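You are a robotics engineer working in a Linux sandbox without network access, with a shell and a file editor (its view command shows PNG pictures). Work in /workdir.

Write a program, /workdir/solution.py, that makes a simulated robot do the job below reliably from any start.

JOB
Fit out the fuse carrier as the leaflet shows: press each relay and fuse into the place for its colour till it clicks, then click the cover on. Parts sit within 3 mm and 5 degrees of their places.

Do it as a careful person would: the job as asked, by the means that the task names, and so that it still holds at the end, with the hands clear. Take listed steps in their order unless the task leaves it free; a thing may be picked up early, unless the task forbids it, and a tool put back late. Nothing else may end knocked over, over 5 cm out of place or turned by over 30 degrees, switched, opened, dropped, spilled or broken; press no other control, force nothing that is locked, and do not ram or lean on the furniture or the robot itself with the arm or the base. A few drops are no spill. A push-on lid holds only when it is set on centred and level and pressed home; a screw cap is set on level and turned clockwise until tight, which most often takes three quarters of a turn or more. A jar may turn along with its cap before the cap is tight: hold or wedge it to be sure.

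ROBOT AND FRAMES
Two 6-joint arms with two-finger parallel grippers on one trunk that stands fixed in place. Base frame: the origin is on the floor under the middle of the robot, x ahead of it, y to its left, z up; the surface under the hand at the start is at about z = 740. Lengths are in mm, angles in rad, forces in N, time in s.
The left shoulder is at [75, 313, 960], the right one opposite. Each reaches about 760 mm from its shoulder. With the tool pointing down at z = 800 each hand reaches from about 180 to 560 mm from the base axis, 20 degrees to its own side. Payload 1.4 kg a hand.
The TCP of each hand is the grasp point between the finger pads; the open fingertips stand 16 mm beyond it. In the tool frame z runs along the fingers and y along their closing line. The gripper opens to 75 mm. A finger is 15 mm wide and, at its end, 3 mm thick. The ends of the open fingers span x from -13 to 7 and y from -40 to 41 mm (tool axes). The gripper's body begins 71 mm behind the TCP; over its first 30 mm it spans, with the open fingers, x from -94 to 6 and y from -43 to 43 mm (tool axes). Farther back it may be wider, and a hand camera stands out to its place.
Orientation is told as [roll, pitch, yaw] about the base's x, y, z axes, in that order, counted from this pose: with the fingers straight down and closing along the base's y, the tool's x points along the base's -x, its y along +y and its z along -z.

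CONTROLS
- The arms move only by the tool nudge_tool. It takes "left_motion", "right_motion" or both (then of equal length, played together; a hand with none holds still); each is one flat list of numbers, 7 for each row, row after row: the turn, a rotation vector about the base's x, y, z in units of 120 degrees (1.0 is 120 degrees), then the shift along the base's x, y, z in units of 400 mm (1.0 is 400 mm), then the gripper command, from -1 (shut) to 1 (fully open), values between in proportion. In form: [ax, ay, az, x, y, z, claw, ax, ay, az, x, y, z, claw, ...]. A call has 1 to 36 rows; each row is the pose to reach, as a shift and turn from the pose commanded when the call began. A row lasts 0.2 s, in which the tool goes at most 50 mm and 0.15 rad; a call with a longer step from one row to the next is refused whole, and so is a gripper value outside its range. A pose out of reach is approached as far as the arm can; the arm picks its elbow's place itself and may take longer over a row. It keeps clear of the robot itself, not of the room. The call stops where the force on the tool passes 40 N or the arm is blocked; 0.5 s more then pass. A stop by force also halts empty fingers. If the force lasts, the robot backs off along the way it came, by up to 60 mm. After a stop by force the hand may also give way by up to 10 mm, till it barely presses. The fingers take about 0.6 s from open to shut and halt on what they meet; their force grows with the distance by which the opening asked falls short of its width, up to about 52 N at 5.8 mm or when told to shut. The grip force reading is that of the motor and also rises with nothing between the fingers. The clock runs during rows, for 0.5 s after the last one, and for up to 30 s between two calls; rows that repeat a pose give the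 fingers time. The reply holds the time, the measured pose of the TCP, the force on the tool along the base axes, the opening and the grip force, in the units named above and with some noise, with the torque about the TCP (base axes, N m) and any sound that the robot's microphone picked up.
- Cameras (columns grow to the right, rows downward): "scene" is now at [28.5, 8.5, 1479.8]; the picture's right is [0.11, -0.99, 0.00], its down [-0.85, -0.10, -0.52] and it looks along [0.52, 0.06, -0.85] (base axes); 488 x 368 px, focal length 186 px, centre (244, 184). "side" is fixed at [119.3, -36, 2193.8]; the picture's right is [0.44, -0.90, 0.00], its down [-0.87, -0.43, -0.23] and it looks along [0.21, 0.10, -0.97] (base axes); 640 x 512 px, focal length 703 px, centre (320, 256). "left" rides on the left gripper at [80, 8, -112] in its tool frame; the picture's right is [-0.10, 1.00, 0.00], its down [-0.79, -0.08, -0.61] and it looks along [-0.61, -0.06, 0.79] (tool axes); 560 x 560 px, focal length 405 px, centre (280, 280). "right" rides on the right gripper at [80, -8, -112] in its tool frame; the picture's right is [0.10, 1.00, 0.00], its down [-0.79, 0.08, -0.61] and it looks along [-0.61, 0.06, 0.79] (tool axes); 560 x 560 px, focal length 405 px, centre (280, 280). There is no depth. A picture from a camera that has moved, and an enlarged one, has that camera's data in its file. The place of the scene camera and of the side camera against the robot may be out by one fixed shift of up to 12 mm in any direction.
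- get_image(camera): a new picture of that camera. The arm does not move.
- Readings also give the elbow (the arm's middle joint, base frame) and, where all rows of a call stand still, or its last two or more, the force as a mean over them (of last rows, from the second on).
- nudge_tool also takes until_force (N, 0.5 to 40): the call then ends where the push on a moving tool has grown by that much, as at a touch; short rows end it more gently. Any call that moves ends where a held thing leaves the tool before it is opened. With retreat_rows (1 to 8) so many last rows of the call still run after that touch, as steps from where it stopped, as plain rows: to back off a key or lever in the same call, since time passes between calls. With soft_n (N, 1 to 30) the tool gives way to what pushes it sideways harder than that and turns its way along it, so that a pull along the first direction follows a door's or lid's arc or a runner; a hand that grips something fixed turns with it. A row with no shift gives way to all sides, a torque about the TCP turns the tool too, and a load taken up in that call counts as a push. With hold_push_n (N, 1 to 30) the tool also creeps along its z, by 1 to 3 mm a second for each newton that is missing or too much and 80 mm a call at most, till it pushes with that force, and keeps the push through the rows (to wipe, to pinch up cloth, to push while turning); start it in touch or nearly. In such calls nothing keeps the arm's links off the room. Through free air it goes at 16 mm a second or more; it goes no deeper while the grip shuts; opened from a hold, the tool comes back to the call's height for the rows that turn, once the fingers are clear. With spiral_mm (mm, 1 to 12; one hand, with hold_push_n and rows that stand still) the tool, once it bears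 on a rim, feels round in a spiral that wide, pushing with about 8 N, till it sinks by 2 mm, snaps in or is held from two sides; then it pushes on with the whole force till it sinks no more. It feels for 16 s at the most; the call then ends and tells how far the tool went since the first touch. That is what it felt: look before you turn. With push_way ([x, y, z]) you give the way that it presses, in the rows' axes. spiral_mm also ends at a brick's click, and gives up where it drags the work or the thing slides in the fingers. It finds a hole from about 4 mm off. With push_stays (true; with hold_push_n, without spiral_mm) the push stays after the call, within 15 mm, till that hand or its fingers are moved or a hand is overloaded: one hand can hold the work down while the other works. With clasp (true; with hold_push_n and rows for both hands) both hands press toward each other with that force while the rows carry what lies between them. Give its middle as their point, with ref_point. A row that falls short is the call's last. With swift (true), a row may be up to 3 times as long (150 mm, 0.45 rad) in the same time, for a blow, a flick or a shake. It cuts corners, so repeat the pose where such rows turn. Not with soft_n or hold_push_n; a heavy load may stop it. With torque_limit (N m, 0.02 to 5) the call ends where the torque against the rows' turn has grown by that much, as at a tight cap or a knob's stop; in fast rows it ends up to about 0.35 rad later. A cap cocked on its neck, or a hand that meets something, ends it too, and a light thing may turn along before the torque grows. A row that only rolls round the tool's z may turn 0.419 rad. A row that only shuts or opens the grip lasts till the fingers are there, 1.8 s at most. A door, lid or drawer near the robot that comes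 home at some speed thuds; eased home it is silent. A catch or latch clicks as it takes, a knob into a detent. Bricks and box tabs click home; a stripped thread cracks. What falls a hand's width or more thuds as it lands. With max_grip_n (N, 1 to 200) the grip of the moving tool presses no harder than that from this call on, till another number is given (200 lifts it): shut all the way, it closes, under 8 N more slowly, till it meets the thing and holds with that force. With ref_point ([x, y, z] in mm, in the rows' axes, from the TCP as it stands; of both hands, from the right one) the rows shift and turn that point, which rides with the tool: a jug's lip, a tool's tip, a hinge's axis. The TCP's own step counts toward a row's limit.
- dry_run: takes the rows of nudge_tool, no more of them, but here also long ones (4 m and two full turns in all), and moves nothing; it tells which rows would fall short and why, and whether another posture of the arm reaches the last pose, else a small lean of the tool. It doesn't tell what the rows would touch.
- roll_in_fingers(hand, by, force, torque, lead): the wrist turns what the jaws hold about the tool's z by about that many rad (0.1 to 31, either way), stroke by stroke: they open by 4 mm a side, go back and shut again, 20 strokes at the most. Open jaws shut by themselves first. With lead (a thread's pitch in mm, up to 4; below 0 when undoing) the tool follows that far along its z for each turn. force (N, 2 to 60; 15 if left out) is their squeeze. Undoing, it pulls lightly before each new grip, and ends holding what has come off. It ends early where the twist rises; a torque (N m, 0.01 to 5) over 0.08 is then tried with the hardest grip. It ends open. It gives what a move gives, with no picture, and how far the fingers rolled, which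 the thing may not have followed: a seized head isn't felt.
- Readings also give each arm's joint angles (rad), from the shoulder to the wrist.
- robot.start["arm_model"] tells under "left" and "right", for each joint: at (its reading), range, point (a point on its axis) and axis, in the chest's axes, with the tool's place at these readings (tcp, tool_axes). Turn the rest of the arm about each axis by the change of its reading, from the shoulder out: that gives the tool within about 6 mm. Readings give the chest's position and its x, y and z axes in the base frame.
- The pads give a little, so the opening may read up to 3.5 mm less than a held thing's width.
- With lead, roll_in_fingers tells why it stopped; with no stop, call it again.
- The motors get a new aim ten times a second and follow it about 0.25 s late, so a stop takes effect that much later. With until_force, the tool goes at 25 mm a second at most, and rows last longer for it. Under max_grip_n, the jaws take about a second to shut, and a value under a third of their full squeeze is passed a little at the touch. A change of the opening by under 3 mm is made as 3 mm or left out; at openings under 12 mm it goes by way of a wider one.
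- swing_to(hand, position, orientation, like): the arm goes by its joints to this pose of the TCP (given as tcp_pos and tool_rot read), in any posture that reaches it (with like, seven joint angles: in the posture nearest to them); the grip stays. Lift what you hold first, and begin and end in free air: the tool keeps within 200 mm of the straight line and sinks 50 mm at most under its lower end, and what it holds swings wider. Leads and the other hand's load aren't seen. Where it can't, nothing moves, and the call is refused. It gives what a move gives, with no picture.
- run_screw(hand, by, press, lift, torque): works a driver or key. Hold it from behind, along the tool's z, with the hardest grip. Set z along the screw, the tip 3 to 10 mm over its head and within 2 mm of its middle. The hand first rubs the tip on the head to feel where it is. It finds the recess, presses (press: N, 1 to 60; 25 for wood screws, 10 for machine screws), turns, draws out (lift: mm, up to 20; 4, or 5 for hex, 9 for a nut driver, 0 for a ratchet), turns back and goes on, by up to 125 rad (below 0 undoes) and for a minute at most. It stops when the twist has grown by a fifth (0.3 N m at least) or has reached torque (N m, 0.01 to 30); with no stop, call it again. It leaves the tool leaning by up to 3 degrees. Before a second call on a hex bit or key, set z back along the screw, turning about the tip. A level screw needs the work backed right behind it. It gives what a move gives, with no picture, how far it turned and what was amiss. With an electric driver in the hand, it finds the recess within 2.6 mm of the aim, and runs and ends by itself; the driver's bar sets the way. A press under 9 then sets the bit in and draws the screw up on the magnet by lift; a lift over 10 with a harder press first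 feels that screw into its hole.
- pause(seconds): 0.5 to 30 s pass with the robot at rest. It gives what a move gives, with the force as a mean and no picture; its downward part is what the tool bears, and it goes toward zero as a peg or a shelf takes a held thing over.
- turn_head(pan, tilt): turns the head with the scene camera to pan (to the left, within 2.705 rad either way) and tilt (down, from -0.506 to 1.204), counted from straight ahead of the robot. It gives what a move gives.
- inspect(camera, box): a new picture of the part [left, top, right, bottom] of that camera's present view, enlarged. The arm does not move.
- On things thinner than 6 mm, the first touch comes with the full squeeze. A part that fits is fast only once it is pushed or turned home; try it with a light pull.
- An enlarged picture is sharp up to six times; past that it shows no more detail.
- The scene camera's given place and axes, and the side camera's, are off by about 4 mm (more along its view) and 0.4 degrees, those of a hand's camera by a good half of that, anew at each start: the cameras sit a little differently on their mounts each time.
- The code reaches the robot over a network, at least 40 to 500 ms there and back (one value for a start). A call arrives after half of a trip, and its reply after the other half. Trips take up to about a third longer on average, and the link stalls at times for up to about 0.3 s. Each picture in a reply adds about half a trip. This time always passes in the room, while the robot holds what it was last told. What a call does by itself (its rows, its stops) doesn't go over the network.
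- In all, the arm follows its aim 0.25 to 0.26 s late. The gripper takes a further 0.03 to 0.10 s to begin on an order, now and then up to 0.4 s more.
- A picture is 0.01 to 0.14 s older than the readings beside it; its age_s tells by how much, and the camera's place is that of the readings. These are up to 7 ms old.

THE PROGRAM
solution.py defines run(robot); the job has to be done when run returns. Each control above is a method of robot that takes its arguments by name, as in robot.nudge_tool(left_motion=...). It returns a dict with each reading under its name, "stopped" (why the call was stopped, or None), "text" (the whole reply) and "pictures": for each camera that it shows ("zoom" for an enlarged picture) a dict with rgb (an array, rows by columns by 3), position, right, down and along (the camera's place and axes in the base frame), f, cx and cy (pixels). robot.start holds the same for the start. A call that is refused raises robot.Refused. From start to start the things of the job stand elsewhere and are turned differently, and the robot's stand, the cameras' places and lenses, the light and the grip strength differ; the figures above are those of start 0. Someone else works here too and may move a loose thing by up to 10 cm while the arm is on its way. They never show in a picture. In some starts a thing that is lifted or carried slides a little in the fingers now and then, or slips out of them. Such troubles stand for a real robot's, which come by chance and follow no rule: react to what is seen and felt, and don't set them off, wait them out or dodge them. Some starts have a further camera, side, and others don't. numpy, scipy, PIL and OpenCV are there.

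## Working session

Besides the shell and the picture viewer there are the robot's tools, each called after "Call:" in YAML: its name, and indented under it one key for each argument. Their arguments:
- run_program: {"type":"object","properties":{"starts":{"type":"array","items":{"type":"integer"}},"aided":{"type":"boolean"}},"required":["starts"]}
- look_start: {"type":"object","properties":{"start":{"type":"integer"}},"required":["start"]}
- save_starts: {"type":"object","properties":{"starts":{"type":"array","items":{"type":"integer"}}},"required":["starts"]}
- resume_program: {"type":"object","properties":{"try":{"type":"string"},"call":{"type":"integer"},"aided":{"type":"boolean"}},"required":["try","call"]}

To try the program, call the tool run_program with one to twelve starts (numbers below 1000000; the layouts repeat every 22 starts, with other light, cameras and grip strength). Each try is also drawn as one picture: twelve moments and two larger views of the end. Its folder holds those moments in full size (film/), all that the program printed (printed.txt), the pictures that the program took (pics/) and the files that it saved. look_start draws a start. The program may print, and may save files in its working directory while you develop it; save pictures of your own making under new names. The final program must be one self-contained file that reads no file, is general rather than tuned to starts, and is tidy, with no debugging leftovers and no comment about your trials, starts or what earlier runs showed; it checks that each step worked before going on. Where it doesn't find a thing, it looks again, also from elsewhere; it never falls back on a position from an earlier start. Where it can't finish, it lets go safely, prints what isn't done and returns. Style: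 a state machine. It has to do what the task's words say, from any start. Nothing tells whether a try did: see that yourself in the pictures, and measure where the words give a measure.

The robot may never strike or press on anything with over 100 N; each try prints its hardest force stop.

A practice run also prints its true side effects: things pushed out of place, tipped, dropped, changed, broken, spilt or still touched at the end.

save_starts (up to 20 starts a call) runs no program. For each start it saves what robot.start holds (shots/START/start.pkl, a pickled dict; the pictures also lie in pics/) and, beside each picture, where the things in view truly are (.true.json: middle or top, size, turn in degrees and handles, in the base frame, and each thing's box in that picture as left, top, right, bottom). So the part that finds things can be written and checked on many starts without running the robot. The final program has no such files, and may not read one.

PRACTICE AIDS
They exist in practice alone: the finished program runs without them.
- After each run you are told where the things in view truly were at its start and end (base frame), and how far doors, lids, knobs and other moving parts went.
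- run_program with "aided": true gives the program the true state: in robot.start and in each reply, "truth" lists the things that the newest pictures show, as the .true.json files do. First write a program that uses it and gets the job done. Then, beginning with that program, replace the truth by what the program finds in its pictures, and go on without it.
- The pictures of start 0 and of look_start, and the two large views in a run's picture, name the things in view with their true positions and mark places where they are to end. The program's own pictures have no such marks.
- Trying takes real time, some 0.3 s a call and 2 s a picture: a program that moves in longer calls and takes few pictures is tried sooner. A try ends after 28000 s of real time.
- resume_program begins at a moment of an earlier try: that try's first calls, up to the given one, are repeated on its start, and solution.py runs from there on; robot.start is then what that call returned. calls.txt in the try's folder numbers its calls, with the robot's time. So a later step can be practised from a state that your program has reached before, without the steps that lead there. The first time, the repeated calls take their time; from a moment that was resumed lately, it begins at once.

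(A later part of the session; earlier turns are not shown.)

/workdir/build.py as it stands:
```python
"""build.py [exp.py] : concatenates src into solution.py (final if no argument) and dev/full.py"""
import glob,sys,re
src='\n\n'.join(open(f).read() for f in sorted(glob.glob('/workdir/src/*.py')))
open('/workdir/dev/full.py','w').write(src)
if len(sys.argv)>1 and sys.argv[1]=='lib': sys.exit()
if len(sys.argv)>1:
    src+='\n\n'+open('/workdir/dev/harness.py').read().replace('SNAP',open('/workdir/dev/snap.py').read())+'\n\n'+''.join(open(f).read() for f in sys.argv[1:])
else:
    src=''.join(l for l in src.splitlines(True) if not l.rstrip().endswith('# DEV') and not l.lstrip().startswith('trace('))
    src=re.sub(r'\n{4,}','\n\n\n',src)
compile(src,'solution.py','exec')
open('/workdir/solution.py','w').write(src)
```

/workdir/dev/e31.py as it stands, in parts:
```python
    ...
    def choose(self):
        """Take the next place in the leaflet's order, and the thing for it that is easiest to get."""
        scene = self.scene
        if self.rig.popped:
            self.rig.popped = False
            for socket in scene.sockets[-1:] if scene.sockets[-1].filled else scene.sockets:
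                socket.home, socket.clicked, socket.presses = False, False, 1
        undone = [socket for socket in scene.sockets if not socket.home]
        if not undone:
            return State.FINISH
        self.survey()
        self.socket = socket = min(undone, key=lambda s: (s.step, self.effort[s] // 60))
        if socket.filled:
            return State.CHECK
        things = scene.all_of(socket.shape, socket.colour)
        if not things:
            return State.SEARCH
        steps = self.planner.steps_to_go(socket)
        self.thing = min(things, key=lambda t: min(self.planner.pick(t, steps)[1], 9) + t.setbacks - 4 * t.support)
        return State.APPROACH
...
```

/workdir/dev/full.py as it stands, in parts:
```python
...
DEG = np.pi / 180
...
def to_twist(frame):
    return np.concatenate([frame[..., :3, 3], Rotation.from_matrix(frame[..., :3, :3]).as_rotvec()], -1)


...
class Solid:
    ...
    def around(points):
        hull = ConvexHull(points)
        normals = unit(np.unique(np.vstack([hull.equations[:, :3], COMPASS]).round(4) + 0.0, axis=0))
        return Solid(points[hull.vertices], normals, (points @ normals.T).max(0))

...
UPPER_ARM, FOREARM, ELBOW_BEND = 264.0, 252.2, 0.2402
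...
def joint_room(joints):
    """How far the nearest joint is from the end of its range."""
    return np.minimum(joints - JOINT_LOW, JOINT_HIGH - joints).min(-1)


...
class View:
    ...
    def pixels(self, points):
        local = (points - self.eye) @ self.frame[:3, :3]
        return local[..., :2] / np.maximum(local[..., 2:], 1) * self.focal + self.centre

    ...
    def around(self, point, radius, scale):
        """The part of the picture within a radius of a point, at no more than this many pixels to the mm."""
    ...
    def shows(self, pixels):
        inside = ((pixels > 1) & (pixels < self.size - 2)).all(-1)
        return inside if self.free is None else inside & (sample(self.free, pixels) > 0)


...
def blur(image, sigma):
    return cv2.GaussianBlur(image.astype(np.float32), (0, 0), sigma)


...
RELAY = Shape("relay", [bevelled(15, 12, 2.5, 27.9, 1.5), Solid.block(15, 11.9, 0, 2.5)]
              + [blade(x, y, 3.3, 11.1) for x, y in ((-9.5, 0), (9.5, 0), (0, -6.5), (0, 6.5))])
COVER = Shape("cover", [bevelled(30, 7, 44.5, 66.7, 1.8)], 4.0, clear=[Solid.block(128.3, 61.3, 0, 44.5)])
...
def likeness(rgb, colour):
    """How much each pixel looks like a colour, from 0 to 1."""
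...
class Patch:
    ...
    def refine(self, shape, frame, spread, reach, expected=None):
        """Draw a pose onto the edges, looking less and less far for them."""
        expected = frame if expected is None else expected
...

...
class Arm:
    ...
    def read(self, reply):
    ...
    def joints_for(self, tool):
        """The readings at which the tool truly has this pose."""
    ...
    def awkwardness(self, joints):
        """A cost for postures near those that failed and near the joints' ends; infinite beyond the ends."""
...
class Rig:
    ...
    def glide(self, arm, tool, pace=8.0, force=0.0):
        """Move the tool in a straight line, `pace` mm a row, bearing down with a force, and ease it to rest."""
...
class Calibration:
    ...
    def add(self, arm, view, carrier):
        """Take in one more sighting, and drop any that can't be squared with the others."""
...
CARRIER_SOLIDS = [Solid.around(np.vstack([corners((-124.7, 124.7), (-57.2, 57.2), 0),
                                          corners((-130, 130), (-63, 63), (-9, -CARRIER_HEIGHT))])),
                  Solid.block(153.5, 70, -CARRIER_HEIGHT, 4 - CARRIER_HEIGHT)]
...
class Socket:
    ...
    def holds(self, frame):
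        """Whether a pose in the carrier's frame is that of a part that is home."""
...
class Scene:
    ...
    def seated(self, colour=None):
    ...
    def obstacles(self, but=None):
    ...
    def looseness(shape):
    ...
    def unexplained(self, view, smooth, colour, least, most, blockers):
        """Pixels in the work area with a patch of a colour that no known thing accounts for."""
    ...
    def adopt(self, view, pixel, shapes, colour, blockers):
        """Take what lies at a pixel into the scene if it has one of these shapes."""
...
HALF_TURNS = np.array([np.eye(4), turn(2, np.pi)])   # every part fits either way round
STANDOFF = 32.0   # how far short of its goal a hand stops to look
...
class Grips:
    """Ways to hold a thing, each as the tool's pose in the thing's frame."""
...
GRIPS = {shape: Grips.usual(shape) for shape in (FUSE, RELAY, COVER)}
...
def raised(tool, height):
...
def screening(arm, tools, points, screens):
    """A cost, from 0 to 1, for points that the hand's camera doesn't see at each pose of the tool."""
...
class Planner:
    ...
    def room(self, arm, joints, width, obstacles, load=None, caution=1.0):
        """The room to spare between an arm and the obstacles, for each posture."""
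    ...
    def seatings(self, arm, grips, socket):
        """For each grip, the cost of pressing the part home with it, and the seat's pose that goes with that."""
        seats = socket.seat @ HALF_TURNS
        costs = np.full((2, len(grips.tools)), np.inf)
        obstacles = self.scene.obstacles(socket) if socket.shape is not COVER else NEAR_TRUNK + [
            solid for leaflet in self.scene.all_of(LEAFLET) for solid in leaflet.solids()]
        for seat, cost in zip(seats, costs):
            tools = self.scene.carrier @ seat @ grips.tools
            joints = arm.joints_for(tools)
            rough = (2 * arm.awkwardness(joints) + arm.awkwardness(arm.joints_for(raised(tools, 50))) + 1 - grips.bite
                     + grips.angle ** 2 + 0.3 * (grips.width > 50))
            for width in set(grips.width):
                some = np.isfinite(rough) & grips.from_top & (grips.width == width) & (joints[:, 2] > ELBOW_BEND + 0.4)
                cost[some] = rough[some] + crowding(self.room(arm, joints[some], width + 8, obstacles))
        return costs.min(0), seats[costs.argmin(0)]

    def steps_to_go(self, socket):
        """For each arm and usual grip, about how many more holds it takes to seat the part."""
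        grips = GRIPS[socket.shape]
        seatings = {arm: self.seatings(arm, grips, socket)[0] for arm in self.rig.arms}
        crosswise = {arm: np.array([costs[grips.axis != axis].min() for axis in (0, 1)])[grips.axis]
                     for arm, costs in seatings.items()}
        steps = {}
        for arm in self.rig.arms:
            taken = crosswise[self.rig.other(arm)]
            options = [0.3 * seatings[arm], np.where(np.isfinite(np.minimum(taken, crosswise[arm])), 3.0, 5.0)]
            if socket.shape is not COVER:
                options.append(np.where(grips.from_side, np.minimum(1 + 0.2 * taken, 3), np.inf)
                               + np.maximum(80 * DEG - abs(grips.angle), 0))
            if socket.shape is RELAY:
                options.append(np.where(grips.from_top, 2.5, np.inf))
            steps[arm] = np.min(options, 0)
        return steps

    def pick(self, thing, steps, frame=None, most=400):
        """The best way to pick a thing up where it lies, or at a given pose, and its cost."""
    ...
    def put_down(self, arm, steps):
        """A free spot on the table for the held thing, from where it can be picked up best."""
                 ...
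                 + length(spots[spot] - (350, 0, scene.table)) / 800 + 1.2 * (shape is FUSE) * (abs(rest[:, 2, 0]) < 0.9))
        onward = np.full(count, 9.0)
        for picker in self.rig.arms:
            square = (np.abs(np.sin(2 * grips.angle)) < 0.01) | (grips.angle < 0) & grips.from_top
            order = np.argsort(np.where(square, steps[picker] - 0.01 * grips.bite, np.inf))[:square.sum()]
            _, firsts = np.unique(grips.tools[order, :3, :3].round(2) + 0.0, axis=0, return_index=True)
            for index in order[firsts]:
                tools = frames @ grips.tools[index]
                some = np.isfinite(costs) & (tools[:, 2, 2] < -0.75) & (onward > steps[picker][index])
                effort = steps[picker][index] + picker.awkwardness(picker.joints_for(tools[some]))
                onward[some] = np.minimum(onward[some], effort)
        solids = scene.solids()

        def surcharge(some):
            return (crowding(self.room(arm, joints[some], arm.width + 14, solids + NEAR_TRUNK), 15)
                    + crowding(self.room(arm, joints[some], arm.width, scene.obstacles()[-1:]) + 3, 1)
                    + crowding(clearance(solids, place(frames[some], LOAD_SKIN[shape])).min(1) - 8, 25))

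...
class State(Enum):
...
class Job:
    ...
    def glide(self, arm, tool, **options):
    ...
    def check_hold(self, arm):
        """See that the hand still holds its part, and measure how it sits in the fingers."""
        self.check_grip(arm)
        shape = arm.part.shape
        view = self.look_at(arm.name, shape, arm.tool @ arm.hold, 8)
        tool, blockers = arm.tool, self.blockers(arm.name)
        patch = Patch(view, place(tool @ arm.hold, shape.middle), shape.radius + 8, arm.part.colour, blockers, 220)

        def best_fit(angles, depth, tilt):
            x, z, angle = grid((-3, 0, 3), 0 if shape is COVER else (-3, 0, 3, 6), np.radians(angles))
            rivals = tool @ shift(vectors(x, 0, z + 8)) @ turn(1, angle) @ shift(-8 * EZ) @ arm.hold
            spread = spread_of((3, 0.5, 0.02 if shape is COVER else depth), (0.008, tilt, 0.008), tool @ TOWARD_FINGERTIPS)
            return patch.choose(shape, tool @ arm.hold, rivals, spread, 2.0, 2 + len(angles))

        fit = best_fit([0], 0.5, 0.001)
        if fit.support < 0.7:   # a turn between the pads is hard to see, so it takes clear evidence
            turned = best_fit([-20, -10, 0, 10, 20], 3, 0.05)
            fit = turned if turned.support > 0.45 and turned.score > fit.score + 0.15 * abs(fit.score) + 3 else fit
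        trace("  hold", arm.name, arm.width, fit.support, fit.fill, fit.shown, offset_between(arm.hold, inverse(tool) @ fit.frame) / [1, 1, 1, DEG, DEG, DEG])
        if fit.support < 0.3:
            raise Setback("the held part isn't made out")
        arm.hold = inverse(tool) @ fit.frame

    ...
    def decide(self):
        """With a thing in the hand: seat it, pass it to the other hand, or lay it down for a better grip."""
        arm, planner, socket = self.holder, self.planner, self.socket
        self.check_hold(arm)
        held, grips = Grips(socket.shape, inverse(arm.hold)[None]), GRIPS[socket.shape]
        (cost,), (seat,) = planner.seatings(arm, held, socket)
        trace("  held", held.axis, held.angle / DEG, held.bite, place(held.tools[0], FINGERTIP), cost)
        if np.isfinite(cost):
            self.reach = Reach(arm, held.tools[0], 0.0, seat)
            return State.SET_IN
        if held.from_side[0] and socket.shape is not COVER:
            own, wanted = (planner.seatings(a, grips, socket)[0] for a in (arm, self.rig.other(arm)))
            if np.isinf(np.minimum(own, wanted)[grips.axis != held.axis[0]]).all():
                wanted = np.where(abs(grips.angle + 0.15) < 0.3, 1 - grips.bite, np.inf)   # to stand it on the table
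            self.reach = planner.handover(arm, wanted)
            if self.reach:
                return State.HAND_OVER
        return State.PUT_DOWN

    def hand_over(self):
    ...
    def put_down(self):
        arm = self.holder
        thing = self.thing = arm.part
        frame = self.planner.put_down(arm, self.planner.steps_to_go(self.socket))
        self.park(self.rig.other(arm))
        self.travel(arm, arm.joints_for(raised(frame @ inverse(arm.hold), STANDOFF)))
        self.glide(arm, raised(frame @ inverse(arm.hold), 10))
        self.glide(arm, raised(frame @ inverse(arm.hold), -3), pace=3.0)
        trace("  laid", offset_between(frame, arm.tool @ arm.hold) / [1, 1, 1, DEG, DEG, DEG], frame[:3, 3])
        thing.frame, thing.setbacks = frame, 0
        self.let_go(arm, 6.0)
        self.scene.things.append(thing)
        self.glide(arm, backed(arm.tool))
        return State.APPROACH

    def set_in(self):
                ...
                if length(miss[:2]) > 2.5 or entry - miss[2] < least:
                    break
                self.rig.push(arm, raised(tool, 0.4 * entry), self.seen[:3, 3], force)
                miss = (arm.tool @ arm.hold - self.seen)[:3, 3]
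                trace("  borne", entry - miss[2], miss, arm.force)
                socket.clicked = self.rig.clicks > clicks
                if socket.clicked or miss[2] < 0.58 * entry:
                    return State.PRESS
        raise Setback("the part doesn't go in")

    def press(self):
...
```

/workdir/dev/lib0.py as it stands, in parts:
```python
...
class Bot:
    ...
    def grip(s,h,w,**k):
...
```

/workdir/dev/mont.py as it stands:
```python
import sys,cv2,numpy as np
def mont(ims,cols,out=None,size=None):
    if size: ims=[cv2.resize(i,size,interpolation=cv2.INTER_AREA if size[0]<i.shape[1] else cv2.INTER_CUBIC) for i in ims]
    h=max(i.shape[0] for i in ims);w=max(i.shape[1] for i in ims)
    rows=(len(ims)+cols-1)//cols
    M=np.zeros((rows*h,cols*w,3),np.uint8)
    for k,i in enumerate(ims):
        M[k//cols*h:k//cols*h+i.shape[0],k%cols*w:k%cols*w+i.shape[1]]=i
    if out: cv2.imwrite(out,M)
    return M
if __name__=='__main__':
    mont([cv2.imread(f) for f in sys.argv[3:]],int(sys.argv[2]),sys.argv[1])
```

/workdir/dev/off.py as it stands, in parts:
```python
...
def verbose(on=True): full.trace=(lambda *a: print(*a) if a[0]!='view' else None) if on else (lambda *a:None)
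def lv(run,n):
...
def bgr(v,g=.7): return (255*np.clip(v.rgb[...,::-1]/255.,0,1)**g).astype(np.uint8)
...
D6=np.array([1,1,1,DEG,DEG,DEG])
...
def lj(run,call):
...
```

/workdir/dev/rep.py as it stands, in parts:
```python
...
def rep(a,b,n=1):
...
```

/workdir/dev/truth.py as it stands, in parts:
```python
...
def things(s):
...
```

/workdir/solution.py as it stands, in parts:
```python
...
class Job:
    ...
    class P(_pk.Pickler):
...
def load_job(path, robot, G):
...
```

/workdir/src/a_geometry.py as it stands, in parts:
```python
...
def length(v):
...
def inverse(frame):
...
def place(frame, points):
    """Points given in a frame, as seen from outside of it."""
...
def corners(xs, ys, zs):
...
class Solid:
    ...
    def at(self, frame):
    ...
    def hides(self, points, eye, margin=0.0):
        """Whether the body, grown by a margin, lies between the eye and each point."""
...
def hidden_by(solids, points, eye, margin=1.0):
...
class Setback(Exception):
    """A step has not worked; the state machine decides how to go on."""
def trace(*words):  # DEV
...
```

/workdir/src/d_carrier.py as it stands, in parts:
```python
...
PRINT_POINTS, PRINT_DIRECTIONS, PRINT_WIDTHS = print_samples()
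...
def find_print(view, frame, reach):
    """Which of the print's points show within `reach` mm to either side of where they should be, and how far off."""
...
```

```bash
cd /workdir/dev && python - <<'EOF'
s=open('e31.py').read()
s=s[:s.index('# 3')]
s=s.replace('''                socket.home, socket.clicked, socket.presses = False, False, 1
''','''                socket.home, socket.doubted, socket.presses = False, socket.filled, 0
''')
s+='''
rep("""    landings: int = 0
""","""    doubted: bool = False   # it may have come unlatched since
    looks: int = 0
    landings: int = 0
""")
rep("""    presses: int = 0
""","""    presses: int = 0
    dead_ends: list = field(default_factory=list)   # the arms and grips with which its part had to be laid down
""")
rep("""        for arm in [None] if socket.shape is COVER else [self.reach.arm, None]:
""","""        near = [arm for arm in self.rig.arms if length((arm.tool - scene.carrier @ socket.seat)[:3, 3]) < 150]
        for arm in near * (socket.shape is not COVER) + [None]:
""")
rep("""                socket.home = socket.holds(inverse(scene.carrier) @ fit.frame) and (socket.clicked or socket.presses > 1)
""","""                latched = (socket.clicked or socket.presses > 1) and not socket.doubted
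                socket.home = latched and socket.holds(inverse(scene.carrier) @ fit.frame)
""")
rep("""        socket.presses += 1
""","""        socket.presses, socket.doubted = socket.presses + 1, False
""")
rep("""        socket.filled, socket.presses = True, 0
""","""        socket.filled, socket.doubted, socket.presses = True, False, 0
""")
rep("""            if not socket.holds(inverse(self.scene.carrier) @ fit.frame) and socket.presses < 2:
""","""            if fit.fill < 0.3 or (socket.presses < 2 and not socket.holds(inverse(self.scene.carrier) @ fit.frame)):
""")
# 3
rep("""    def identify(self, view, pixel""",\'\'\'    def print_shown(self, view, blockers, but=None):
        """For each point of the carrier's print: whether it shows, and whether nothing known keeps it from showing."""
        points, blockers = place(self.carrier, PRINT_POINTS), self.solids(but)[len(CARRIER_SOLIDS):] + blockers
        due = view.shows(view.pixels(points)) & ~hidden_by(blockers, points, view.eye, 2)
        return find_print(view, self.carrier, 1.5)[0], due

    def vetted(self, view, colour, fit, blockers, but):
        """A black relay has the carrier's colour, so there its fill is the share of the print that it hides."""
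        behind = hidden_by([RELAY.body.at(fit.frame)], place(self.carrier, PRINT_POINTS), view.eye, -2)
        if colour != "black" or not behind.any():
            return fit
        shown, due = self.print_shown(view, blockers, but)
        return replace(fit, fill=1 - shown[due & behind].mean()) if (due & behind).sum() >= 5 else fit

    def identify(self, view, pixel\'\'\')
rep("""                best = shape, fit
        return best
""","""                best = shape, self.vetted(view, colour, fit, blockers, but)
        return best
""")
rep("""        return patch.refine(shape, thing.frame, self.looseness(shape), 3 + 0.02 * shape.radius)
""","""        fit = patch.refine(shape, thing.frame, self.looseness(shape), 3 + 0.02 * shape.radius)
        return self.vetted(view, thing.colour, fit, blockers, thing)
""")
rep("""        trace("  sits", socket""","""        fit = scene.vetted(view, socket.colour, fit, self.blockers(camera), socket)
        trace("  sits", socket""")
# 4
rep("""        for pixel in self.unexplained(view, smooth, "dark", 150, 3500, blockers):
            self.adopt(view, pixel, [RELAY], "black", blockers)
""",\'\'\'        for pixel in self.unexplained(view, smooth, "dark", 150, 3500, blockers) + self.print_gap(view, blockers):
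            self.adopt(view, pixel, [RELAY], "black", blockers)

    def print_gap(self, view, blockers):
        """The pixel, if there is one, where something unknown hides the carrier's print from the head's camera."""
        spots = corners(np.arange(-120, 121, 4), np.arange(-56, 65, 4), 0)
        shown, due = self.print_shown(view, blockers)
        missing = (cdist(spots, PRINT_POINTS) < 16) @ (due * np.where(shown, -0.5, 1))
        return [view.pixels(place(self.carrier, spots[missing.argmax()]))] * int(view.camera == "scene" and missing.max() >= 4)
\'\'\')
rep("""        for spot in spots:
            arm = min(self.rig.arms""","""        for spot in np.roll(spots, -socket.looks, 0):
            socket.looks += 1
            arm = min(self.rig.arms""")
rep("""            if reach is None:
                raise Setback("the thing is out of reach")
""","""            if reach is None:
                scene.forget(thing)
                raise Setback("the thing is out of reach")
""")
rep("""                scene.things.remove(thing)
                scene.refuted.append(thing)
                scene.dismissed.clear()
""","""                scene.forget(thing)
""")
rep("""    def solids(self, but=None):
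""",\'\'\'    def forget(self, thing):
        self.things.remove(thing)
        self.refuted.append(thing)
        self.dismissed.clear()

    def solids(self, but=None):
\'\'\')
'''
open('e31.py','w').write(s)
EOF
cd /workdir; for f in runs/02[89]*/log.txt runs/03*/log.txt; do awk '/STATE REVIEW/{r=1;next} /STATE/{r=0} r&&/sits/{print $8, $7, $9, $5}' $f; done | sort -n | head -8; head -20 src/a_geometry.py
```

```text
0.71 0.67 1.00 F8
0.72 0.42 1.00 K1
0.74 0.52 1.00 F5
0.74 0.57 1.00 F5
0.74 0.57 1.00 F6
0.74 0.58 1.00 F5
0.75 0.63 1.00 F5
0.75 0.64 1.00 F5
"""Fit out a fuse carrier with two arms: relays, then fuses, then the cover.

The print on the carrier serves as the target on which both arms and the head
camera are calibrated. A part that lies on its side is picked up by one hand
and taken over from its top by the other, which sets it into its place under
the eye of its own camera and presses it home.

Lengths are in mm and angles in rad. A pose is a 4 x 4 matrix.
"""
import contextlib
import itertools
from collections import Counter
from dataclasses import dataclass, replace
from enum import Enum, auto

import cv2
import numpy as np
from scipy.ndimage import grey_erosion, map_coordinates
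from scipy.optimize import least_squares
from scipy.spatial import ConvexHull
```

```bash
cd /workdir/dev && cat >> e31.py <<'EOF'
rep("from dataclasses import dataclass, replace","from dataclasses import dataclass, field, replace")
# 5
rep("""            steps[arm] = np.min(options, 0)
""","""            steps[arm] = np.min(options, 0) + sum((grips.axis == held.axis) * np.exp(8 * np.cos(grips.angle - held.angle) - 8)
                                                  for holder, held in socket.dead_ends[1:] if holder is arm)
""")
rep("""                return State.HAND_OVER
        return State.PUT_DOWN
""","""                return State.HAND_OVER
        return State.PUT_DOWN
""")
rep("""        frame = self.planner.put_down(arm, self.planner.steps_to_go(self.socket))
""","""        self.socket.dead_ends.append((arm, Grips(thing.shape, inverse(arm.hold)[None])))
        frame = self.planner.put_down(arm, self.planner.steps_to_go(self.socket))
""")
# 6
rep("""        tool, blockers = arm.tool, self.blockers(arm.name)
""","""        tool, blockers = arm.tool, self.blockers(arm.name)
        blockers += [s for s in self.scene.seated() if s.hides(place(tool @ arm.hold, shape.corners), view.eye).any()]
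""")
rep("""        raise Setback("the part doesn't go in")
""","""        self.last_setback = "the part doesn't go in"
        arm.troubles.append(arm.joints)
        self.glide(arm, raised(tool, entry + STANDOFF))
        return State.PUT_DOWN
""")
EOF
python e31.py && cd .. && python build.py lib && sed -n '/c208 /,/c260 /p' runs/030_start8/log.txt | grep -E "STATE|reach|held|put down" | cut -c1-150 | head -40; sed -n '/c29[0-9] /,/c322 /p' runs/030_start31/log.txt | grep -E "held|hold|landed" | cut -c1-150 | head -14;  grep held runs/030_start31/log.txt | cut -c1-150 | head
```

```text
c208 v49 261s STATE APPROACH K2 t=287
c208 v49 261s   reach right yellow [ 354.4 -415.3 751.86] 42.00 [97.5]
c211 v50 264s STATE GRASP K2 t=294
c218 v50 270s STATE DECIDE K2 t=304
c219 v51 271s   held [0] [97.84] [0.96] [ 0.5 -3.12 13.82] inf
c219 v51 272s STATE HAND_OVER K2 t=304
c234 v54 294s STATE DECIDE K2 t=329
c235 v55 295s   held [1] [-7.52] [0.86] [-0.13 -0.14 14.64] inf
c235 v55 295s STATE PUT_DOWN K2 t=329
c235 v55 296s   put down 1.86 2.52 0.24
c241 v55 310s STATE APPROACH K2 t=342
c241 v55 310s   reach left yellow [274. -32. 766.16] 36.00 [-0.]
c244 v56 312s STATE GRASP K2 t=344
c249 v56 316s STATE DECIDE K2 t=352
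c250 v57 316s   held [1] [-0.25] [0.86] [-0.76 -0.19 14.64] inf
c250 v57 316s STATE PUT_DOWN K2 t=352
c250 v57 317s   put down 1.84 2.52 0.22
c256 v57 323s STATE APPROACH K2 t=362
c256 v57 323s   reach left yellow [296. 34. 766.16] 36.00 [-0.]
c259 v58 324s STATE GRASP K2 t=364
c293 v72 414s   landed -0.06 [ 0.3 -2.09 11.16] [-0.7 0. -0.6]
c296 v73 419s   hold left 23.20 0.54 0.95 0.90 [-0.21 0.25 -0.18 -0.4 0. 0.06]
c301 v74 425s   landed -0.54 [ 0.54 -2.65 11.64] [-0.4 0.5 -0.1]
c303 v75 428s   hold left 23.20 0.52 0.84 0.87 [-2.76 0.09 -2.71 -0.14 0. 0.2 ]
c308 v76 435s   landed -4.30 [-0.18 -3.93 15.4 ] [ 0. -1.6 0.2]
c310 v77 438s   hold left 23.20 0.43 0.78 0.87 [ 0.07 0.03 0.17 -0.05 -0. -0.02]
c315 v78 445s   landed -4.40 [ 1.55 -4.91 15.5 ] [-0.6 0.9 1.5]
c317 v79 447s   hold left 23.20 0.45 0.90 0.86 [-0.18 -0.23 2.7 -0.04 -0. 0.15]
c322 v80 454s   landed -0.69 [ 0.05 -2.64 11.79] [ 3.3 -1.3 0.4]
c129 v36 181s   held [0] [104.85] [0.82] [ 0.18 -2.5 12.15] inf
c147 v40 210s   held [1] [-45.21] [0.98] [-2.03 -0.21 11.73] 0.99
c204 v52 274s   held [0] [82.34] [0.82] [-0.27 -0.72 16.59] inf
c223 v56 306s   held [1] [-22.75] [0.8] [ 1.99 -0.17 15.73] 1.50
c259 v64 351s   held [0] [105.06] [0.82] [ 0.13 -1.93 12.57] inf
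c277 v68 387s   held [1] [-52.76] [0.93] [ 0.94 0.25 14.19] 1.42
c324 v81 457s   held [1] [-52.77] [0.93] [ 0.19 0.31 14.18] 3.44
c327 v81 460s   stopped left stopped in row 6 (left hand): the held thing left the tool; the commanded pose is now the measured one
c327 v81 460s SETBACK stopped in row 6 (left hand): the held thing left the tool; the commanded pose is now the measured one
c529 v122 918s   held [0] [-90.28] [0.79] [ 0.29 -0.17 13.58] inf
```

```bash
cd /workdir/dev && cat > e32.py <<'EOF'
from rep import *
rep("""                some = np.isfinite(costs) & (tools[:, 2, 2] < -0.75) & (onward > steps[picker][index])
""","""                steep = tools[:, 2, 2] < np.where(rest[:, 2, 2] > 0.9, -0.55, -0.75)
                some = np.isfinite(costs) & steep & (onward > steps[picker][index])
""")
rep("""            rough = (2 * arm.awkwardness(joints) + arm.awkwardness(arm.joints_for(raised(tools, 50))) + 1 - grips.bite
                     + grips.angle ** 2 + 0.3 * (grips.width > 50))
""","""            hovering = place(raised(self.scene.carrier @ seat, 20), socket.shape.body.corners)
            rough = (2 * arm.awkwardness(joints) + arm.awkwardness(arm.joints_for(raised(tools, 50))) + 1 - grips.bite
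                     + grips.angle ** 2 + 0.3 * (grips.width > 50)
                     + 6 * screening(arm, raised(tools, 20), hovering, self.scene.seated()))
""")
EOF
python e32.py; cd ..; python build.py lib; cd dev; cat > x3.py <<'EOF'
from off import *
import os
for f in sorted(glob.glob('/workdir/runs/030_start[23]*/states/*SET_IN.pkl')):
    job=load_job(f,None,vars(full)); arm=job.holder; sc=job.scene; s=job.socket
    seat=sc.carrier@job.reach.frame; tools=(seat@inverse(arm.hold))[None]
    v=screening(arm,raised(tools,20),place(raised(seat,20),s.shape.body.corners),sc.seated())
    if v[0]>0: print(f.split('/')[3],s.name,v,Grips(s.shape,inverse(arm.hold)[None]).angle/DEG)
job=lj('030_start8','0235_PUT_DOWN'); verbose()
for s in job.scene.sockets: s.dead_ends=[]
st=job.planner.steps_to_go(job.socket); fr=job.planner.put_down(job.holder,st); r,c=job.planner.pick(job.holder.part,st,fr); g=Grips(RELAY,r.grip[None]); print(r.arm.name,g.axis,g.angle/DEG,c)
EOF
python x3.py
```

```text
030_start31 K3 [0.03] [-52.76]
030_start31 K3 [0.03] [-52.77]
  put down 1.8556420911542841 2.5180649920381124 0.23632954386168414
left [1] [-0.] 2.7543945358997965
```

```bash
cd /workdir/dev && cat > e33.py <<'EOF'
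from rep import *
rep("""            hovering = place(raised(self.scene.carrier @ seat, 20), socket.shape.body.corners)
            rough = (2 * arm.awkwardness(joints) + arm.awkwardness(arm.joints_for(raised(tools, 50))) + 1 - grips.bite
                     + grips.angle ** 2 + 0.3 * (grips.width > 50)
                     + 6 * screening(arm, raised(tools, 20), hovering, self.scene.seated()))
""","""            rough = (2 * arm.awkwardness(joints) + arm.awkwardness(arm.joints_for(raised(tools, 50))) + 1 - grips.bite
                     + grips.angle ** 2 + 0.3 * (grips.width > 50))
""")
EOF
python e33.py; cd ..; python build.py lib; cd dev; cat > x3.py <<'EOF'
from off import *
job=lj('030_start8','0235_PUT_DOWN'); verbose()
for s in job.scene.sockets: s.dead_ends=[]
g=GRIPS[RELAY]; print(to_twist(job.scene.carrier)/D6)
for s in job.scene.sockets[:4]:
  for arm in job.rig.arms:
    c=job.planner.seatings(arm,g,s)[0]; k=np.isfinite(c)
    print(s.name,s.filled,arm.name,sorted(set((int(a),round(b/DEG),round(float(x),1)) for a,b,x in zip(g.axis[k],g.angle[k],c[k]))))
EOF
python x3.py
```

```text
[545.64 -46.95 779.86  -0.    -0.   -98.23]
K1 True left [(0, -53, 1.0), (0, -53, 1.2), (0, -45, 0.8), (0, -45, 1.0), (0, -38, 0.7), (0, -38, 0.9), (0, -30, 1.1), (0, -30, 1.3)]
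K1 True right [(0, -53, 1.2), (0, -53, 1.4), (0, -45, 1.5), (0, -45, 1.6)]
K2 False left []
K2 False right []
K3 False left [(0, -53, 1.1), (0, -53, 1.3), (0, -45, 1.3), (0, -45, 1.4)]
K3 False right [(0, -53, 1.0), (0, -53, 1.2), (0, -45, 0.8), (0, -45, 1.0), (0, -38, 0.6), (0, -38, 0.9), (0, -30, 0.7), (0, -30, 0.9), (0, -23, 1.2), (0, -23, 1.4), (1, -53, 1.1), (1, -53, 1.2), (1, -45, 1.0), (1, -45, 1.1), (1, -38, 1.0), (1, -38, 1.2), (1, -30, 1.5), (1, -30, 1.7), (1, 15, 2.4), (1, 15, 2.6), (1, 22, 1.8), (1, 22, 2.0), (1, 30, 1.7), (1, 30, 1.8), (1, 37, 1.7), (1, 37, 1.8)]
K4 False left [(0, -53, 1.8), (0, -53, 1.9)]
K4 False right [(0, -53, 1.0), (0, -53, 1.2), (0, -45, 0.8), (0, -45, 1.0), (0, -38, 0.6), (0, -38, 0.8), (0, -30, 0.5), (0, -30, 0.7), (0, -23, 0.5), (0, -23, 0.8), (0, -15, 1.2), (0, -15, 1.5), (1, -53, 1.8), (1, -45, 0.9), (1, -45, 1.0), (1, -38, 0.8), (1, -38, 1.0), (1, -30, 0.8), (1, -30, 1.0), (1, -23, 1.1), (1, -23, 1.4), (1, 0, 2.8), (1, 0, 3.2), (1, 7, 1.5), (1, 7, 1.8), (1, 15, 1.0), (1, 15, 1.3), (1, 22, 0.8), (1, 22, 1.0), (1, 30, 0.8), (1, 30, 1.0), (1, 37, 0.9), (1, 37, 1.0)]
```

```bash
cd /workdir/dev && cat > x3.py <<'EOF'
from off import *
import os
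job=lj('030_start8','0235_PUT_DOWN')
g=GRIPS[RELAY]; s=job.scene.sockets[1]; P=job.planner
for arm in job.rig.arms:
  for seat in s.seat@HALF_TURNS:
    tools=job.scene.carrier@seat@g.tools; j=arm.joints_for(tools)
    for k in np.flatnonzero((g.angle>-70*DEG)&(g.angle<42*DEG))[::2]:
        jr=joint_room(j[k]); jr2=joint_room(arm.joints_for(raised(tools[k],50)))
        if jr>-0.1 and k<len(tools)//2: print(arm.name,g.axis[k],round(g.angle[k]/DEG),'jr %.2f %.2f elbow %.2f room %.1f'%(jr,jr2,j[k,2]-ELBOW_BEND-.4,P.room(arm,j[k],g.width[k]+8,job.scene.obstacles(s))),j[k])
seen=set()
for d in sorted(glob.glob('/workdir/runs/02[3-9]*')+glob.glob('/workdir/runs/03*'))[::-1]:
    st=d.split('start')[1]; f=sorted(glob.glob(d+'/states/*CHOOSE.pkl'))
    if st in seen or not f: continue
    try: job=load_job(f[0],None,vars(full))
    except Exception as e: continue
    seen.add(st); out=[]
    for a in job.rig.arms: a.troubles=[]
    for s in job.scene.sockets: s.filled=False
    for s in job.scene.sockets:
        out.append(min(job.planner.seatings(a,GRIPS[s.shape],s)[0].min() for a in job.rig.arms)); s.filled=True
    print(st,(to_twist(job.scene.carrier)/D6)[[0,1,5]].round(),np.round(out,1))
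EOF
python x3.py
```

```text
left 0 -68 jr 0.95 0.96 elbow 1.02 room -1.4 [-0.69  0.94  1.66 -0.57  0.49 -0.25]
left 0 -60 jr 1.01 1.01 elbow 0.91 room -0.6 [-0.67  0.92  1.55 -0.31  0.44 -0.3 ]
left 0 -53 jr 1.04 0.99 elbow 0.76 room -0.6 [-0.65  0.94  1.4  -0.04  0.38 -0.34]
left 0 -45 jr 0.84 0.77 elbow 0.56 room -0.7 [-0.63  0.99  1.2   0.23  0.33 -0.38]
left 0 -38 jr 0.56 0.44 elbow 0.28 room -0.3 [-0.62  1.1   0.92  0.52  0.27 -0.4 ]
left 0 -30 jr -0.08 -0.20 elbow -0.36 room -0.6 [-0.6   1.39  0.28  0.99  0.21 -0.41]
right 1 15 jr -0.03 -0.18 elbow -0.19 room -9.8 [0.37 1.33 0.45 1.24 0.2  2.06]
right 1 22 jr -0.02 -0.02 elbow 0.13 room -9.7 [0.34 1.19 0.77 0.99 0.32 2.05]
right 1 30 jr -0.01 -0.01 elbow 0.30 room -9.6 [0.3  1.14 0.94 0.82 0.44 2.04]
right 1 37 jr -0.02 -0.02 elbow 0.43 room -9.4 [0.28 1.12 1.07 0.66 0.56 2.05]
right 0 -68 jr 0.66 0.67 elbow 1.01 room -4.5 [ 0.7   0.92  1.65 -0.44 -0.79  0.39]
right 0 -60 jr 0.74 0.74 elbow 0.90 room -0.6 [ 0.67  0.9   1.54 -0.18 -0.71  0.47]
right 0 -53 jr 0.83 0.83 elbow 0.77 room -0.6 [ 0.65  0.92  1.41  0.07 -0.62  0.53]
right 0 -45 jr 0.88 0.80 elbow 0.60 room -0.7 [ 0.62  0.96  1.24  0.31 -0.54  0.57]
right 0 -38 jr 0.65 0.55 elbow 0.37 room -0.3 [ 0.59  1.04  1.01  0.56 -0.45  0.59]
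right 0 -30 jr 0.32 0.07 elbow 0.04 room -0.6 [ 0.56  1.19  0.68  0.85 -0.36  0.6 ]
right 1 -68 jr 0.47 0.47 elbow 0.69 room -23.8 [ 0.27  1.04  1.33  0.    0.98 -0.75]
right 1 -60 jr 0.58 0.57 elbow 0.58 room -14.7 [ 0.3   1.04  1.22  0.25  0.87 -0.85]
right 1 -53 jr 0.69 0.65 elbow 0.44 room -9.6 [ 0.33  1.07  1.08  0.47  0.76 -0.91]
right 1 -45 jr 0.55 0.44 elbow 0.27 room -9.7 [ 0.36  1.12  0.91  0.67  0.64 -0.94]
right 1 -38 jr 0.30 0.05 elbow 0.02 room -9.4 [ 0.4   1.21  0.66  0.89  0.52 -0.96]
8 [546. -47. -98.] [0.7 inf 0.6 0.5 0.5 0.5 0.6 0.6 0.5 0.4 0.3 0.3 0.9]
36 [ 494. -142. -102.] [0.5 0.4 0.3 0.2 0.4 0.3 0.3 0.2 0.2 0.2 0.1 0.1 0.2]
31 [497. -53. -96.] [0.5 0.6 0.4 0.3 0.3 0.3 0.4 0.4 0.3 0.3 0.2 0.2 0.5]
28 [ 552.  -82. -101.] [0.9 0.8 0.6 0.5 0.6 0.7 0.6 0.5 0.4 0.3 0.3 0.3 0.7]
27 [495. -40. -96.] [0.5 0.6 0.4 0.3 0.3 0.3 0.4 0.4 0.3 0.3 0.2 0.2 0.5]
25 [475. 126. -78.] [0.2 0.3 0.4 0.5 0.1 0.1 0.1 0.2 0.2 0.3 0.3 0.4 0.2]
21 [537. -24. -98.] [0.6 0.7 0.7 0.5 0.4 0.4 0.5 0.5 0.5 0.4 0.4 0.3 0.9]
2 [480. 196. -84.] [0.2 0.2 0.3 0.4 0.1 0.1 0.1 0.1 0.2 0.2 0.2 0.2 0.2]
20 [529.  60. -79.] [0.4 0.5 0.7 0.7 0.2 0.3 0.3 0.4 0.5 0.6 0.5 0.5 0.6]
19 [472. 146. -83.] [0.2 0.2 0.3 0.4 0.1 0.1 0.1 0.1 0.2 0.2 0.2 0.3 0.2]
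18 [499. -14. -89.] [0.5 0.6 0.5 0.4 0.3 0.3 0.4 0.4 0.4 0.3 0.3 0.2 0.7]
17 [ 477. -111. -103.] [0.6 0.4 0.3 0.2 0.4 0.3 0.3 0.2 0.2 0.2 0.1 0.1 0.2]
16 [538.  26. -91.] [0.5 0.6 0.8 0.6 0.3 0.3 0.4 0.4 0.5 0.5 0.4 0.4 1. ]
15 [485. 180. -80.] [0.2 0.3 0.3 0.4 0.1 0.1 0.1 0.2 0.2 0.2 0.2 0.3 0.2]
7 [525.  -6. -75.] [0.5 0.7 0.6 0.6 0.3 0.4 0.4 0.5 0.4 0.4 0.4 0.4 0.7]
4 [490.  15. -89.] [0.4 0.5 0.5 0.4 0.2 0.2 0.3 0.3 0.4 0.3 0.3 0.2 0.6]
13 [475. 136. -75.] [0.2 0.2 0.3 0.5 0.1 0.1 0.1 0.1 0.2 0.2 0.3 0.3 0.2]
12 [504. -91. -96.] [0.7 0.5 0.4 0.3 0.5 0.4 0.3 0.3 0.2 0.2 0.2 0.2 0.4]
11 [513.  18. -83.] [0.4 0.5 0.6 0.5 0.2 0.3 0.3 0.4 0.5 0.4 0.4 0.3 0.6]
3 [475. 128. -77.] [0.2 0.3 0.4 0.5 0.1 0.1 0.1 0.2 0.2 0.3 0.3 0.4 0.2]
1 [516. -26. -85.] [0.5 0.7 0.6 0.5 0.3 0.4 0.5 0.5 0.4 0.3 0.3 0.3 0.8]
0 [472. 143. -76.] [0.2 0.3 0.3 0.5 0.1 0.1 0.1 0.2 0.2 0.2 0.3 0.4 0.2]
9 [497. -49. -96.] [0.5 0.6 0.4 0.3 0.3 0.3 0.4 0.4 0.3 0.3 0.2 0.2 0.5]
6 [ 552.  -76. -101.] [0.9 0.8 0.6 0.4 0.6 0.7 0.6 0.5 0.4 0.3 0.3 0.3 0.7]
5 [495. -45. -96.] [0.5 0.6 0.4 0.3 0.3 0.3 0.4 0.4 0.3 0.3 0.2 0.2 0.5]
10 [570.  63. -92.] [0.6 0.7 0.9 0.9 0.4 0.4 0.5 0.5 0.6 0.7 0.7 0.6 1. ]
```

```bash
cd /workdir/dev && cat > x3.py <<'EOF'
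from off import *
job=lj('030_start8','0235_PUT_DOWN'); sc=job.scene
for t in sc.things: print(t.shape.name,t.colour,place(inverse(sc.carrier),t.middle))
g=GRIPS[RELAY]; s=job.scene.sockets[1]; P=job.planner
arm=job.rig.arms[0]; tools=job.scene.carrier@s.seat@g.tools; j=arm.joints_for(tools)
k=[k for k in np.flatnonzero((abs(g.angle+45*DEG)<.01)&(g.axis==0)) if joint_room(j[k])>0]
for kk in k: print([round(float(P.room(arm,j[kk],38,[o])),1) for o in sc.obstacles(s)])
j2=lj('030_start21',sorted(glob.glob('/workdir/runs/030_start21/states/*CHOOSE.pkl'))[1].split('/')[-1][:-4]); arm=j2.rig.arms[0]; s=j2.scene.sockets[1]
tools=j2.scene.carrier@s.seat@g.tools; j=arm.joints_for(tools)
for kk in k: print([round(float(j2.planner.room(arm,j[kk],38,[o])),1) for o in j2.scene.obstacles(s)])
EOF
python x3.py; cat ../src/g_hand.py
```

```text
leaflet paper [-39.   278.61  90.15]
fuse rack wood [-269.76  -25.56  -30.  ]
relay rack wood [299.78 -60.57 -30.  ]
cover dark [287.73 146.48  15.6 ]
fuse red [-218.85  118.79  -35.5 ]
fuse orange [-295.76 -167.18  -35.5 ]
relay orange [-26.41  23.55  15.75]
fuse yellow [ -90.34 -124.49  -35.5 ]
fuse yellow [-288.33  115.08  -35.5 ]
fuse green [-422.41  -87.65  -35.5 ]
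fuse green [-171.92  -25.39  -35.5 ]
relay blue [439.81  48.08 -28.  ]
fuse blue [  -0.11 -163.71  -35.5 ]
relay black [166.4  -46.45 -25.49]
relay orange [-27.37  14.66  26.98]
relay blue [-345.46 -408.39  -13.7 ]
relay orange [-40.59  62.46 -15.11]
[8.8, 29.5, 29.5, 29.5, 29.5, 29.5, 13.1, 18.5, 29.5, 29.5, 29.5, 29.5, 29.5, 29.5, 29.5, 29.5, 29.5, 29.5, 29.5, 0.0, -0.7, 4.4, 9.7, 13.9, 12.5, 29.5, 29.5, 29.5, 29.5, 29.5, 29.5, 29.5, 29.5, 29.5, 29.5, 29.5, 29.5, 29.5, 29.5, 29.5, 29.5, 29.5, 29.5, 29.5, 29.5, 29.5, 29.5, 29.5, 29.5, 29.5, 29.5, 29.5, 1.2, 2.6, 8.6, 7.6, 17.1, 17.1, 29.5, 29.5, 29.5, 29.5, 29.5, 29.5, 25.0, 29.5, 29.5, 29.5, 29.5, 29.5, 29.5, 29.5, 29.5]
[11.7, 29.5, 29.5, 29.5, 29.5, 29.5, 13.5, 19.8, 29.5, 29.5, 29.5, 29.5, 29.5, 29.5, 29.5, 29.5, 29.5, 29.5, 29.5, -0.0, -0.4, 4.2, 10.0, 14.4, 12.6, 29.5, 29.5, 29.5, 29.5, 29.5, 29.5, 29.5, 29.5, 29.5, 29.5, 29.5, 29.5, 29.5, 29.5, 29.5, 29.5, 29.5, 29.5, 29.5, 29.5, 29.5, 29.5, 29.5, 29.5, 29.5, 29.5, 29.5, 0.9, 2.9, 9.0, 7.9, 17.4, 17.4, 29.5, 29.5, 29.5, 29.5, 29.5, 29.5, 28.8, 29.5, 29.5, 29.5, 29.5, 29.5, 29.5, 29.5, 29.5]
[8.9, 29.5, 29.5, 29.5, 29.5, 29.5, 13.1, 18.5, 29.5, 29.5, 29.5, 29.5, 29.5, 29.5, 29.5, 29.5, 29.5, 29.5, 29.5, 29.5, 29.5, 29.5, 29.5, 29.5, 29.5, 29.5, 29.5, 29.5, 29.5, 29.5, 29.5, 29.5, 29.5, 29.5, 29.5, 29.5, 29.5, 29.5, 29.5, 29.5, 29.5, 29.5, 29.5, 29.5, 29.5, 29.5, 29.5, 29.5, 29.5, 29.5, 29.5, 29.5, 29.5, 29.5, 29.5, 29.5, 29.5, 29.5, 29.5, 29.5, 29.5, 29.5, 29.5, 29.5, 29.5, 29.5, 29.5, 29.5, 29.5, 29.5, 29.5, 29.5, 29.5, 29.5, 29.5, 29.5]
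[11.7, 29.5, 29.5, 29.5, 29.5, 29.5, 13.5, 19.8, 29.5, 29.5, 29.5, 29.5, 29.5, 29.5, 29.5, 29.5, 29.5, 29.5, 29.5, 29.5, 29.5, 29.5, 29.5, 29.5, 29.5, 29.5, 29.5, 29.5, 29.5, 29.5, 29.5, 29.5, 29.5, 29.5, 29.5, 29.5, 29.5, 29.5, 29.5, 29.5, 29.5, 29.5, 29.5, 29.5, 29.5, 29.5, 29.5, 29.5, 29.5, 29.5, 29.5, 29.5, 29.5, 29.5, 29.5, 29.5, 29.5, 29.5, 29.5, 29.5, 29.5, 29.5, 29.5, 29.5, 29.5, 29.5, 29.5, 29.5, 29.5, 29.5, 29.5, 29.5, 29.5, 29.5, 29.5, 29.5]
# ---------------------------------------------------------- the hand's bulk

FINGER_CORNER = np.array([7.0, 0.0, 14.2])   # the fingertip's corner on the camera's side
FINGERTIP = np.array([1.5, 0.0, 16.0])       # the middle of the fingers' ends
TOWARD_FINGERTIPS = turn(1, -30 * DEG)       # axes whose z is the camera's line of sight to them


def slabs(*sections):
    """A body through rectangles across the tool, each given as z, x from, x to, y from, y to."""
    return Solid.around(np.vstack([corners((x0, x1), (y0, y1), z) for z, x0, x1, y0, y1 in sections]))


def skin(solid, spacing):
    """Points spread over a body's surface."""
    points = [solid.corners]
    for triangle in solid.corners[ConvexHull(solid.corners).simplices]:
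        a, b = grid(*[np.linspace(0, 1, int(2 * cdist(triangle, triangle).max() / spacing) + 2)] * 2)
        points.append((np.column_stack([a, b, 1 - a - b]) @ triangle)[a + b < 1.001])
    points = np.vstack(points)
    kept = []
    while len(points):
        kept.append(points[0])
        points = points[length(points - points[0]) > spacing * (0.4 if len(kept) < len(solid.corners) else 0.8)]
    return np.array(kept)


FINGER = [slabs((16, -4, 7, 0, 3), (-4, -27, 7, 0, 7)),
          slabs((-4, -27, 7, 0, 7), (-55, -94, 7, 0, 23), (-71, -94, 7, 0, 25))]
PALM = [slabs((-64, -94, 6, -45, 45), (-102, -94, 6, -45, 45)),
        slabs((-102, -78, -10, -34, 34), (-195, -78, -10, -34, 34))]
LINKS = [Solid.block(42, 45, -45, UPPER_ARM + 42), Solid.around(corners((-90, 35), (-38, 38), (-35, FOREARM + 35))),
         Solid.block(45, 36, -32, WRIST + 32)]
FINGER_SKIN = np.vstack([skin(FINGER[0], 6), skin(FINGER[1], 17)])
LINK_SKINS = [skin(link, 60) for link in LINKS[1:]]
OTHER_FINGER = np.diag([1.0, -1.0, 1.0, 1.0])


class Hand:
    """The gripper with its camera, in the tool frame."""

    def __init__(self, mount):
        camera = Solid.block(14, 14, -24, 4).at(mount)
        stick = Solid.around(np.vstack([CUBE * 5 + place(mount, -12 * EZ), CUBE * 5 + (-15, 0, -115)]))
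        self.fixed = PALM + [camera, stick]
        self.fixed_skin = np.vstack([skin(solid, spacing) for solid, spacing in zip(self.fixed, (30, 40, 18, 20))])

    def solids(self, width, tool):
        return [piece.at(tool @ side @ shift(EY * width / 2)) for side in (np.eye(4), OTHER_FINGER)
                for piece in FINGER] + [solid.at(tool) for solid in self.fixed]

    def skin(self, width):
        finger = FINGER_SKIN + EY * width / 2
        return np.vstack([finger, finger * (1, -1, 1), self.fixed_skin])
```

```bash
cd /workdir/dev && grep -E "found relay (orange|blue)" ../runs/030_start8/log.txt; echo; for d in ../runs/02[6-9]* ../runs/03*; do grep -E "found relay (orange|red|green)" $d/log.txt | sed "s|^|$(basename $d) |"; done | head -20; cat > x3.py <<'EOF'
from off import *
import re
n=[int(l.split()[1][1:]) for l in open('/workdir/runs/030_start8/log.txt') if 'found relay orange' in l][0]
v=lv('030_start8',n); job=lj('030_start8','0235_PUT_DOWN'); sc=job.scene
a=v.around(sc.carrier[:3,3],170,3); im=bgr(a,1); m=(likeness(blur(a.rgb,1),'orange')*255).astype(np.uint8)
top=np.hstack([im,np.dstack([m]*3)]); w=bgr(v,1); w=cv2.resize(w,(top.shape[1],w.shape[0]*top.shape[1]//w.shape[1]),interpolation=cv2.INTER_AREA)
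cv2.imwrite('/tmp/a.png',np.vstack([top[150:-150],w]))
print(job.rig.balance)
EOF
python x3.py
```

```text
c27 v5 36s   found relay orange [567.75 -26.95 795.75] 37.68 0.67 0.64 1.00
c27 v5 56s   found relay blue [ 527.25 -492.04 752. ] 110.60 0.79 0.86 1.00
c123 v33 173s   found relay orange [564.07 -21.96 806.83] 32.35 0.67 0.67 0.97
c123 v33 174s   found relay blue [190.9 353.41 766.16] 47.20 0.49 0.83 0.54
c154 v37 198s   found relay orange [613.28 -15.71 764.74] 26.21 0.57 0.90 0.40

028_start8 c27 v5 22s   found relay orange [567.75 -26.94 795.75] 37.61 0.67 0.64 1.00
028_start8 c123 v33 144s   found relay orange [564.03 -21.81 806.97] 32.23 0.67 0.67 0.97
030_start31 c371 v89 505s   found relay orange [583.17 216.54 767.02] 61.72 0.61 0.89 1.00
030_start31 c406 v98 546s   found relay red [359.54 125.24 766.93] 32.90 0.62 0.93 0.55
030_start8 c27 v5 36s   found relay orange [567.75 -26.95 795.75] 37.68 0.67 0.64 1.00
030_start8 c123 v33 173s   found relay orange [564.07 -21.96 806.83] 32.35 0.67 0.67 0.97
030_start8 c154 v37 198s   found relay orange [613.28 -15.71 764.74] 26.21 0.57 0.90 0.40
{'scene': array([1.19, 1.23, 1.3 ]), 'right': array([0.98, 0.99, 1.04]), 'left': array([1.01, 1.01, 1.06]), 'side': array([1., 1., 1.])}
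```

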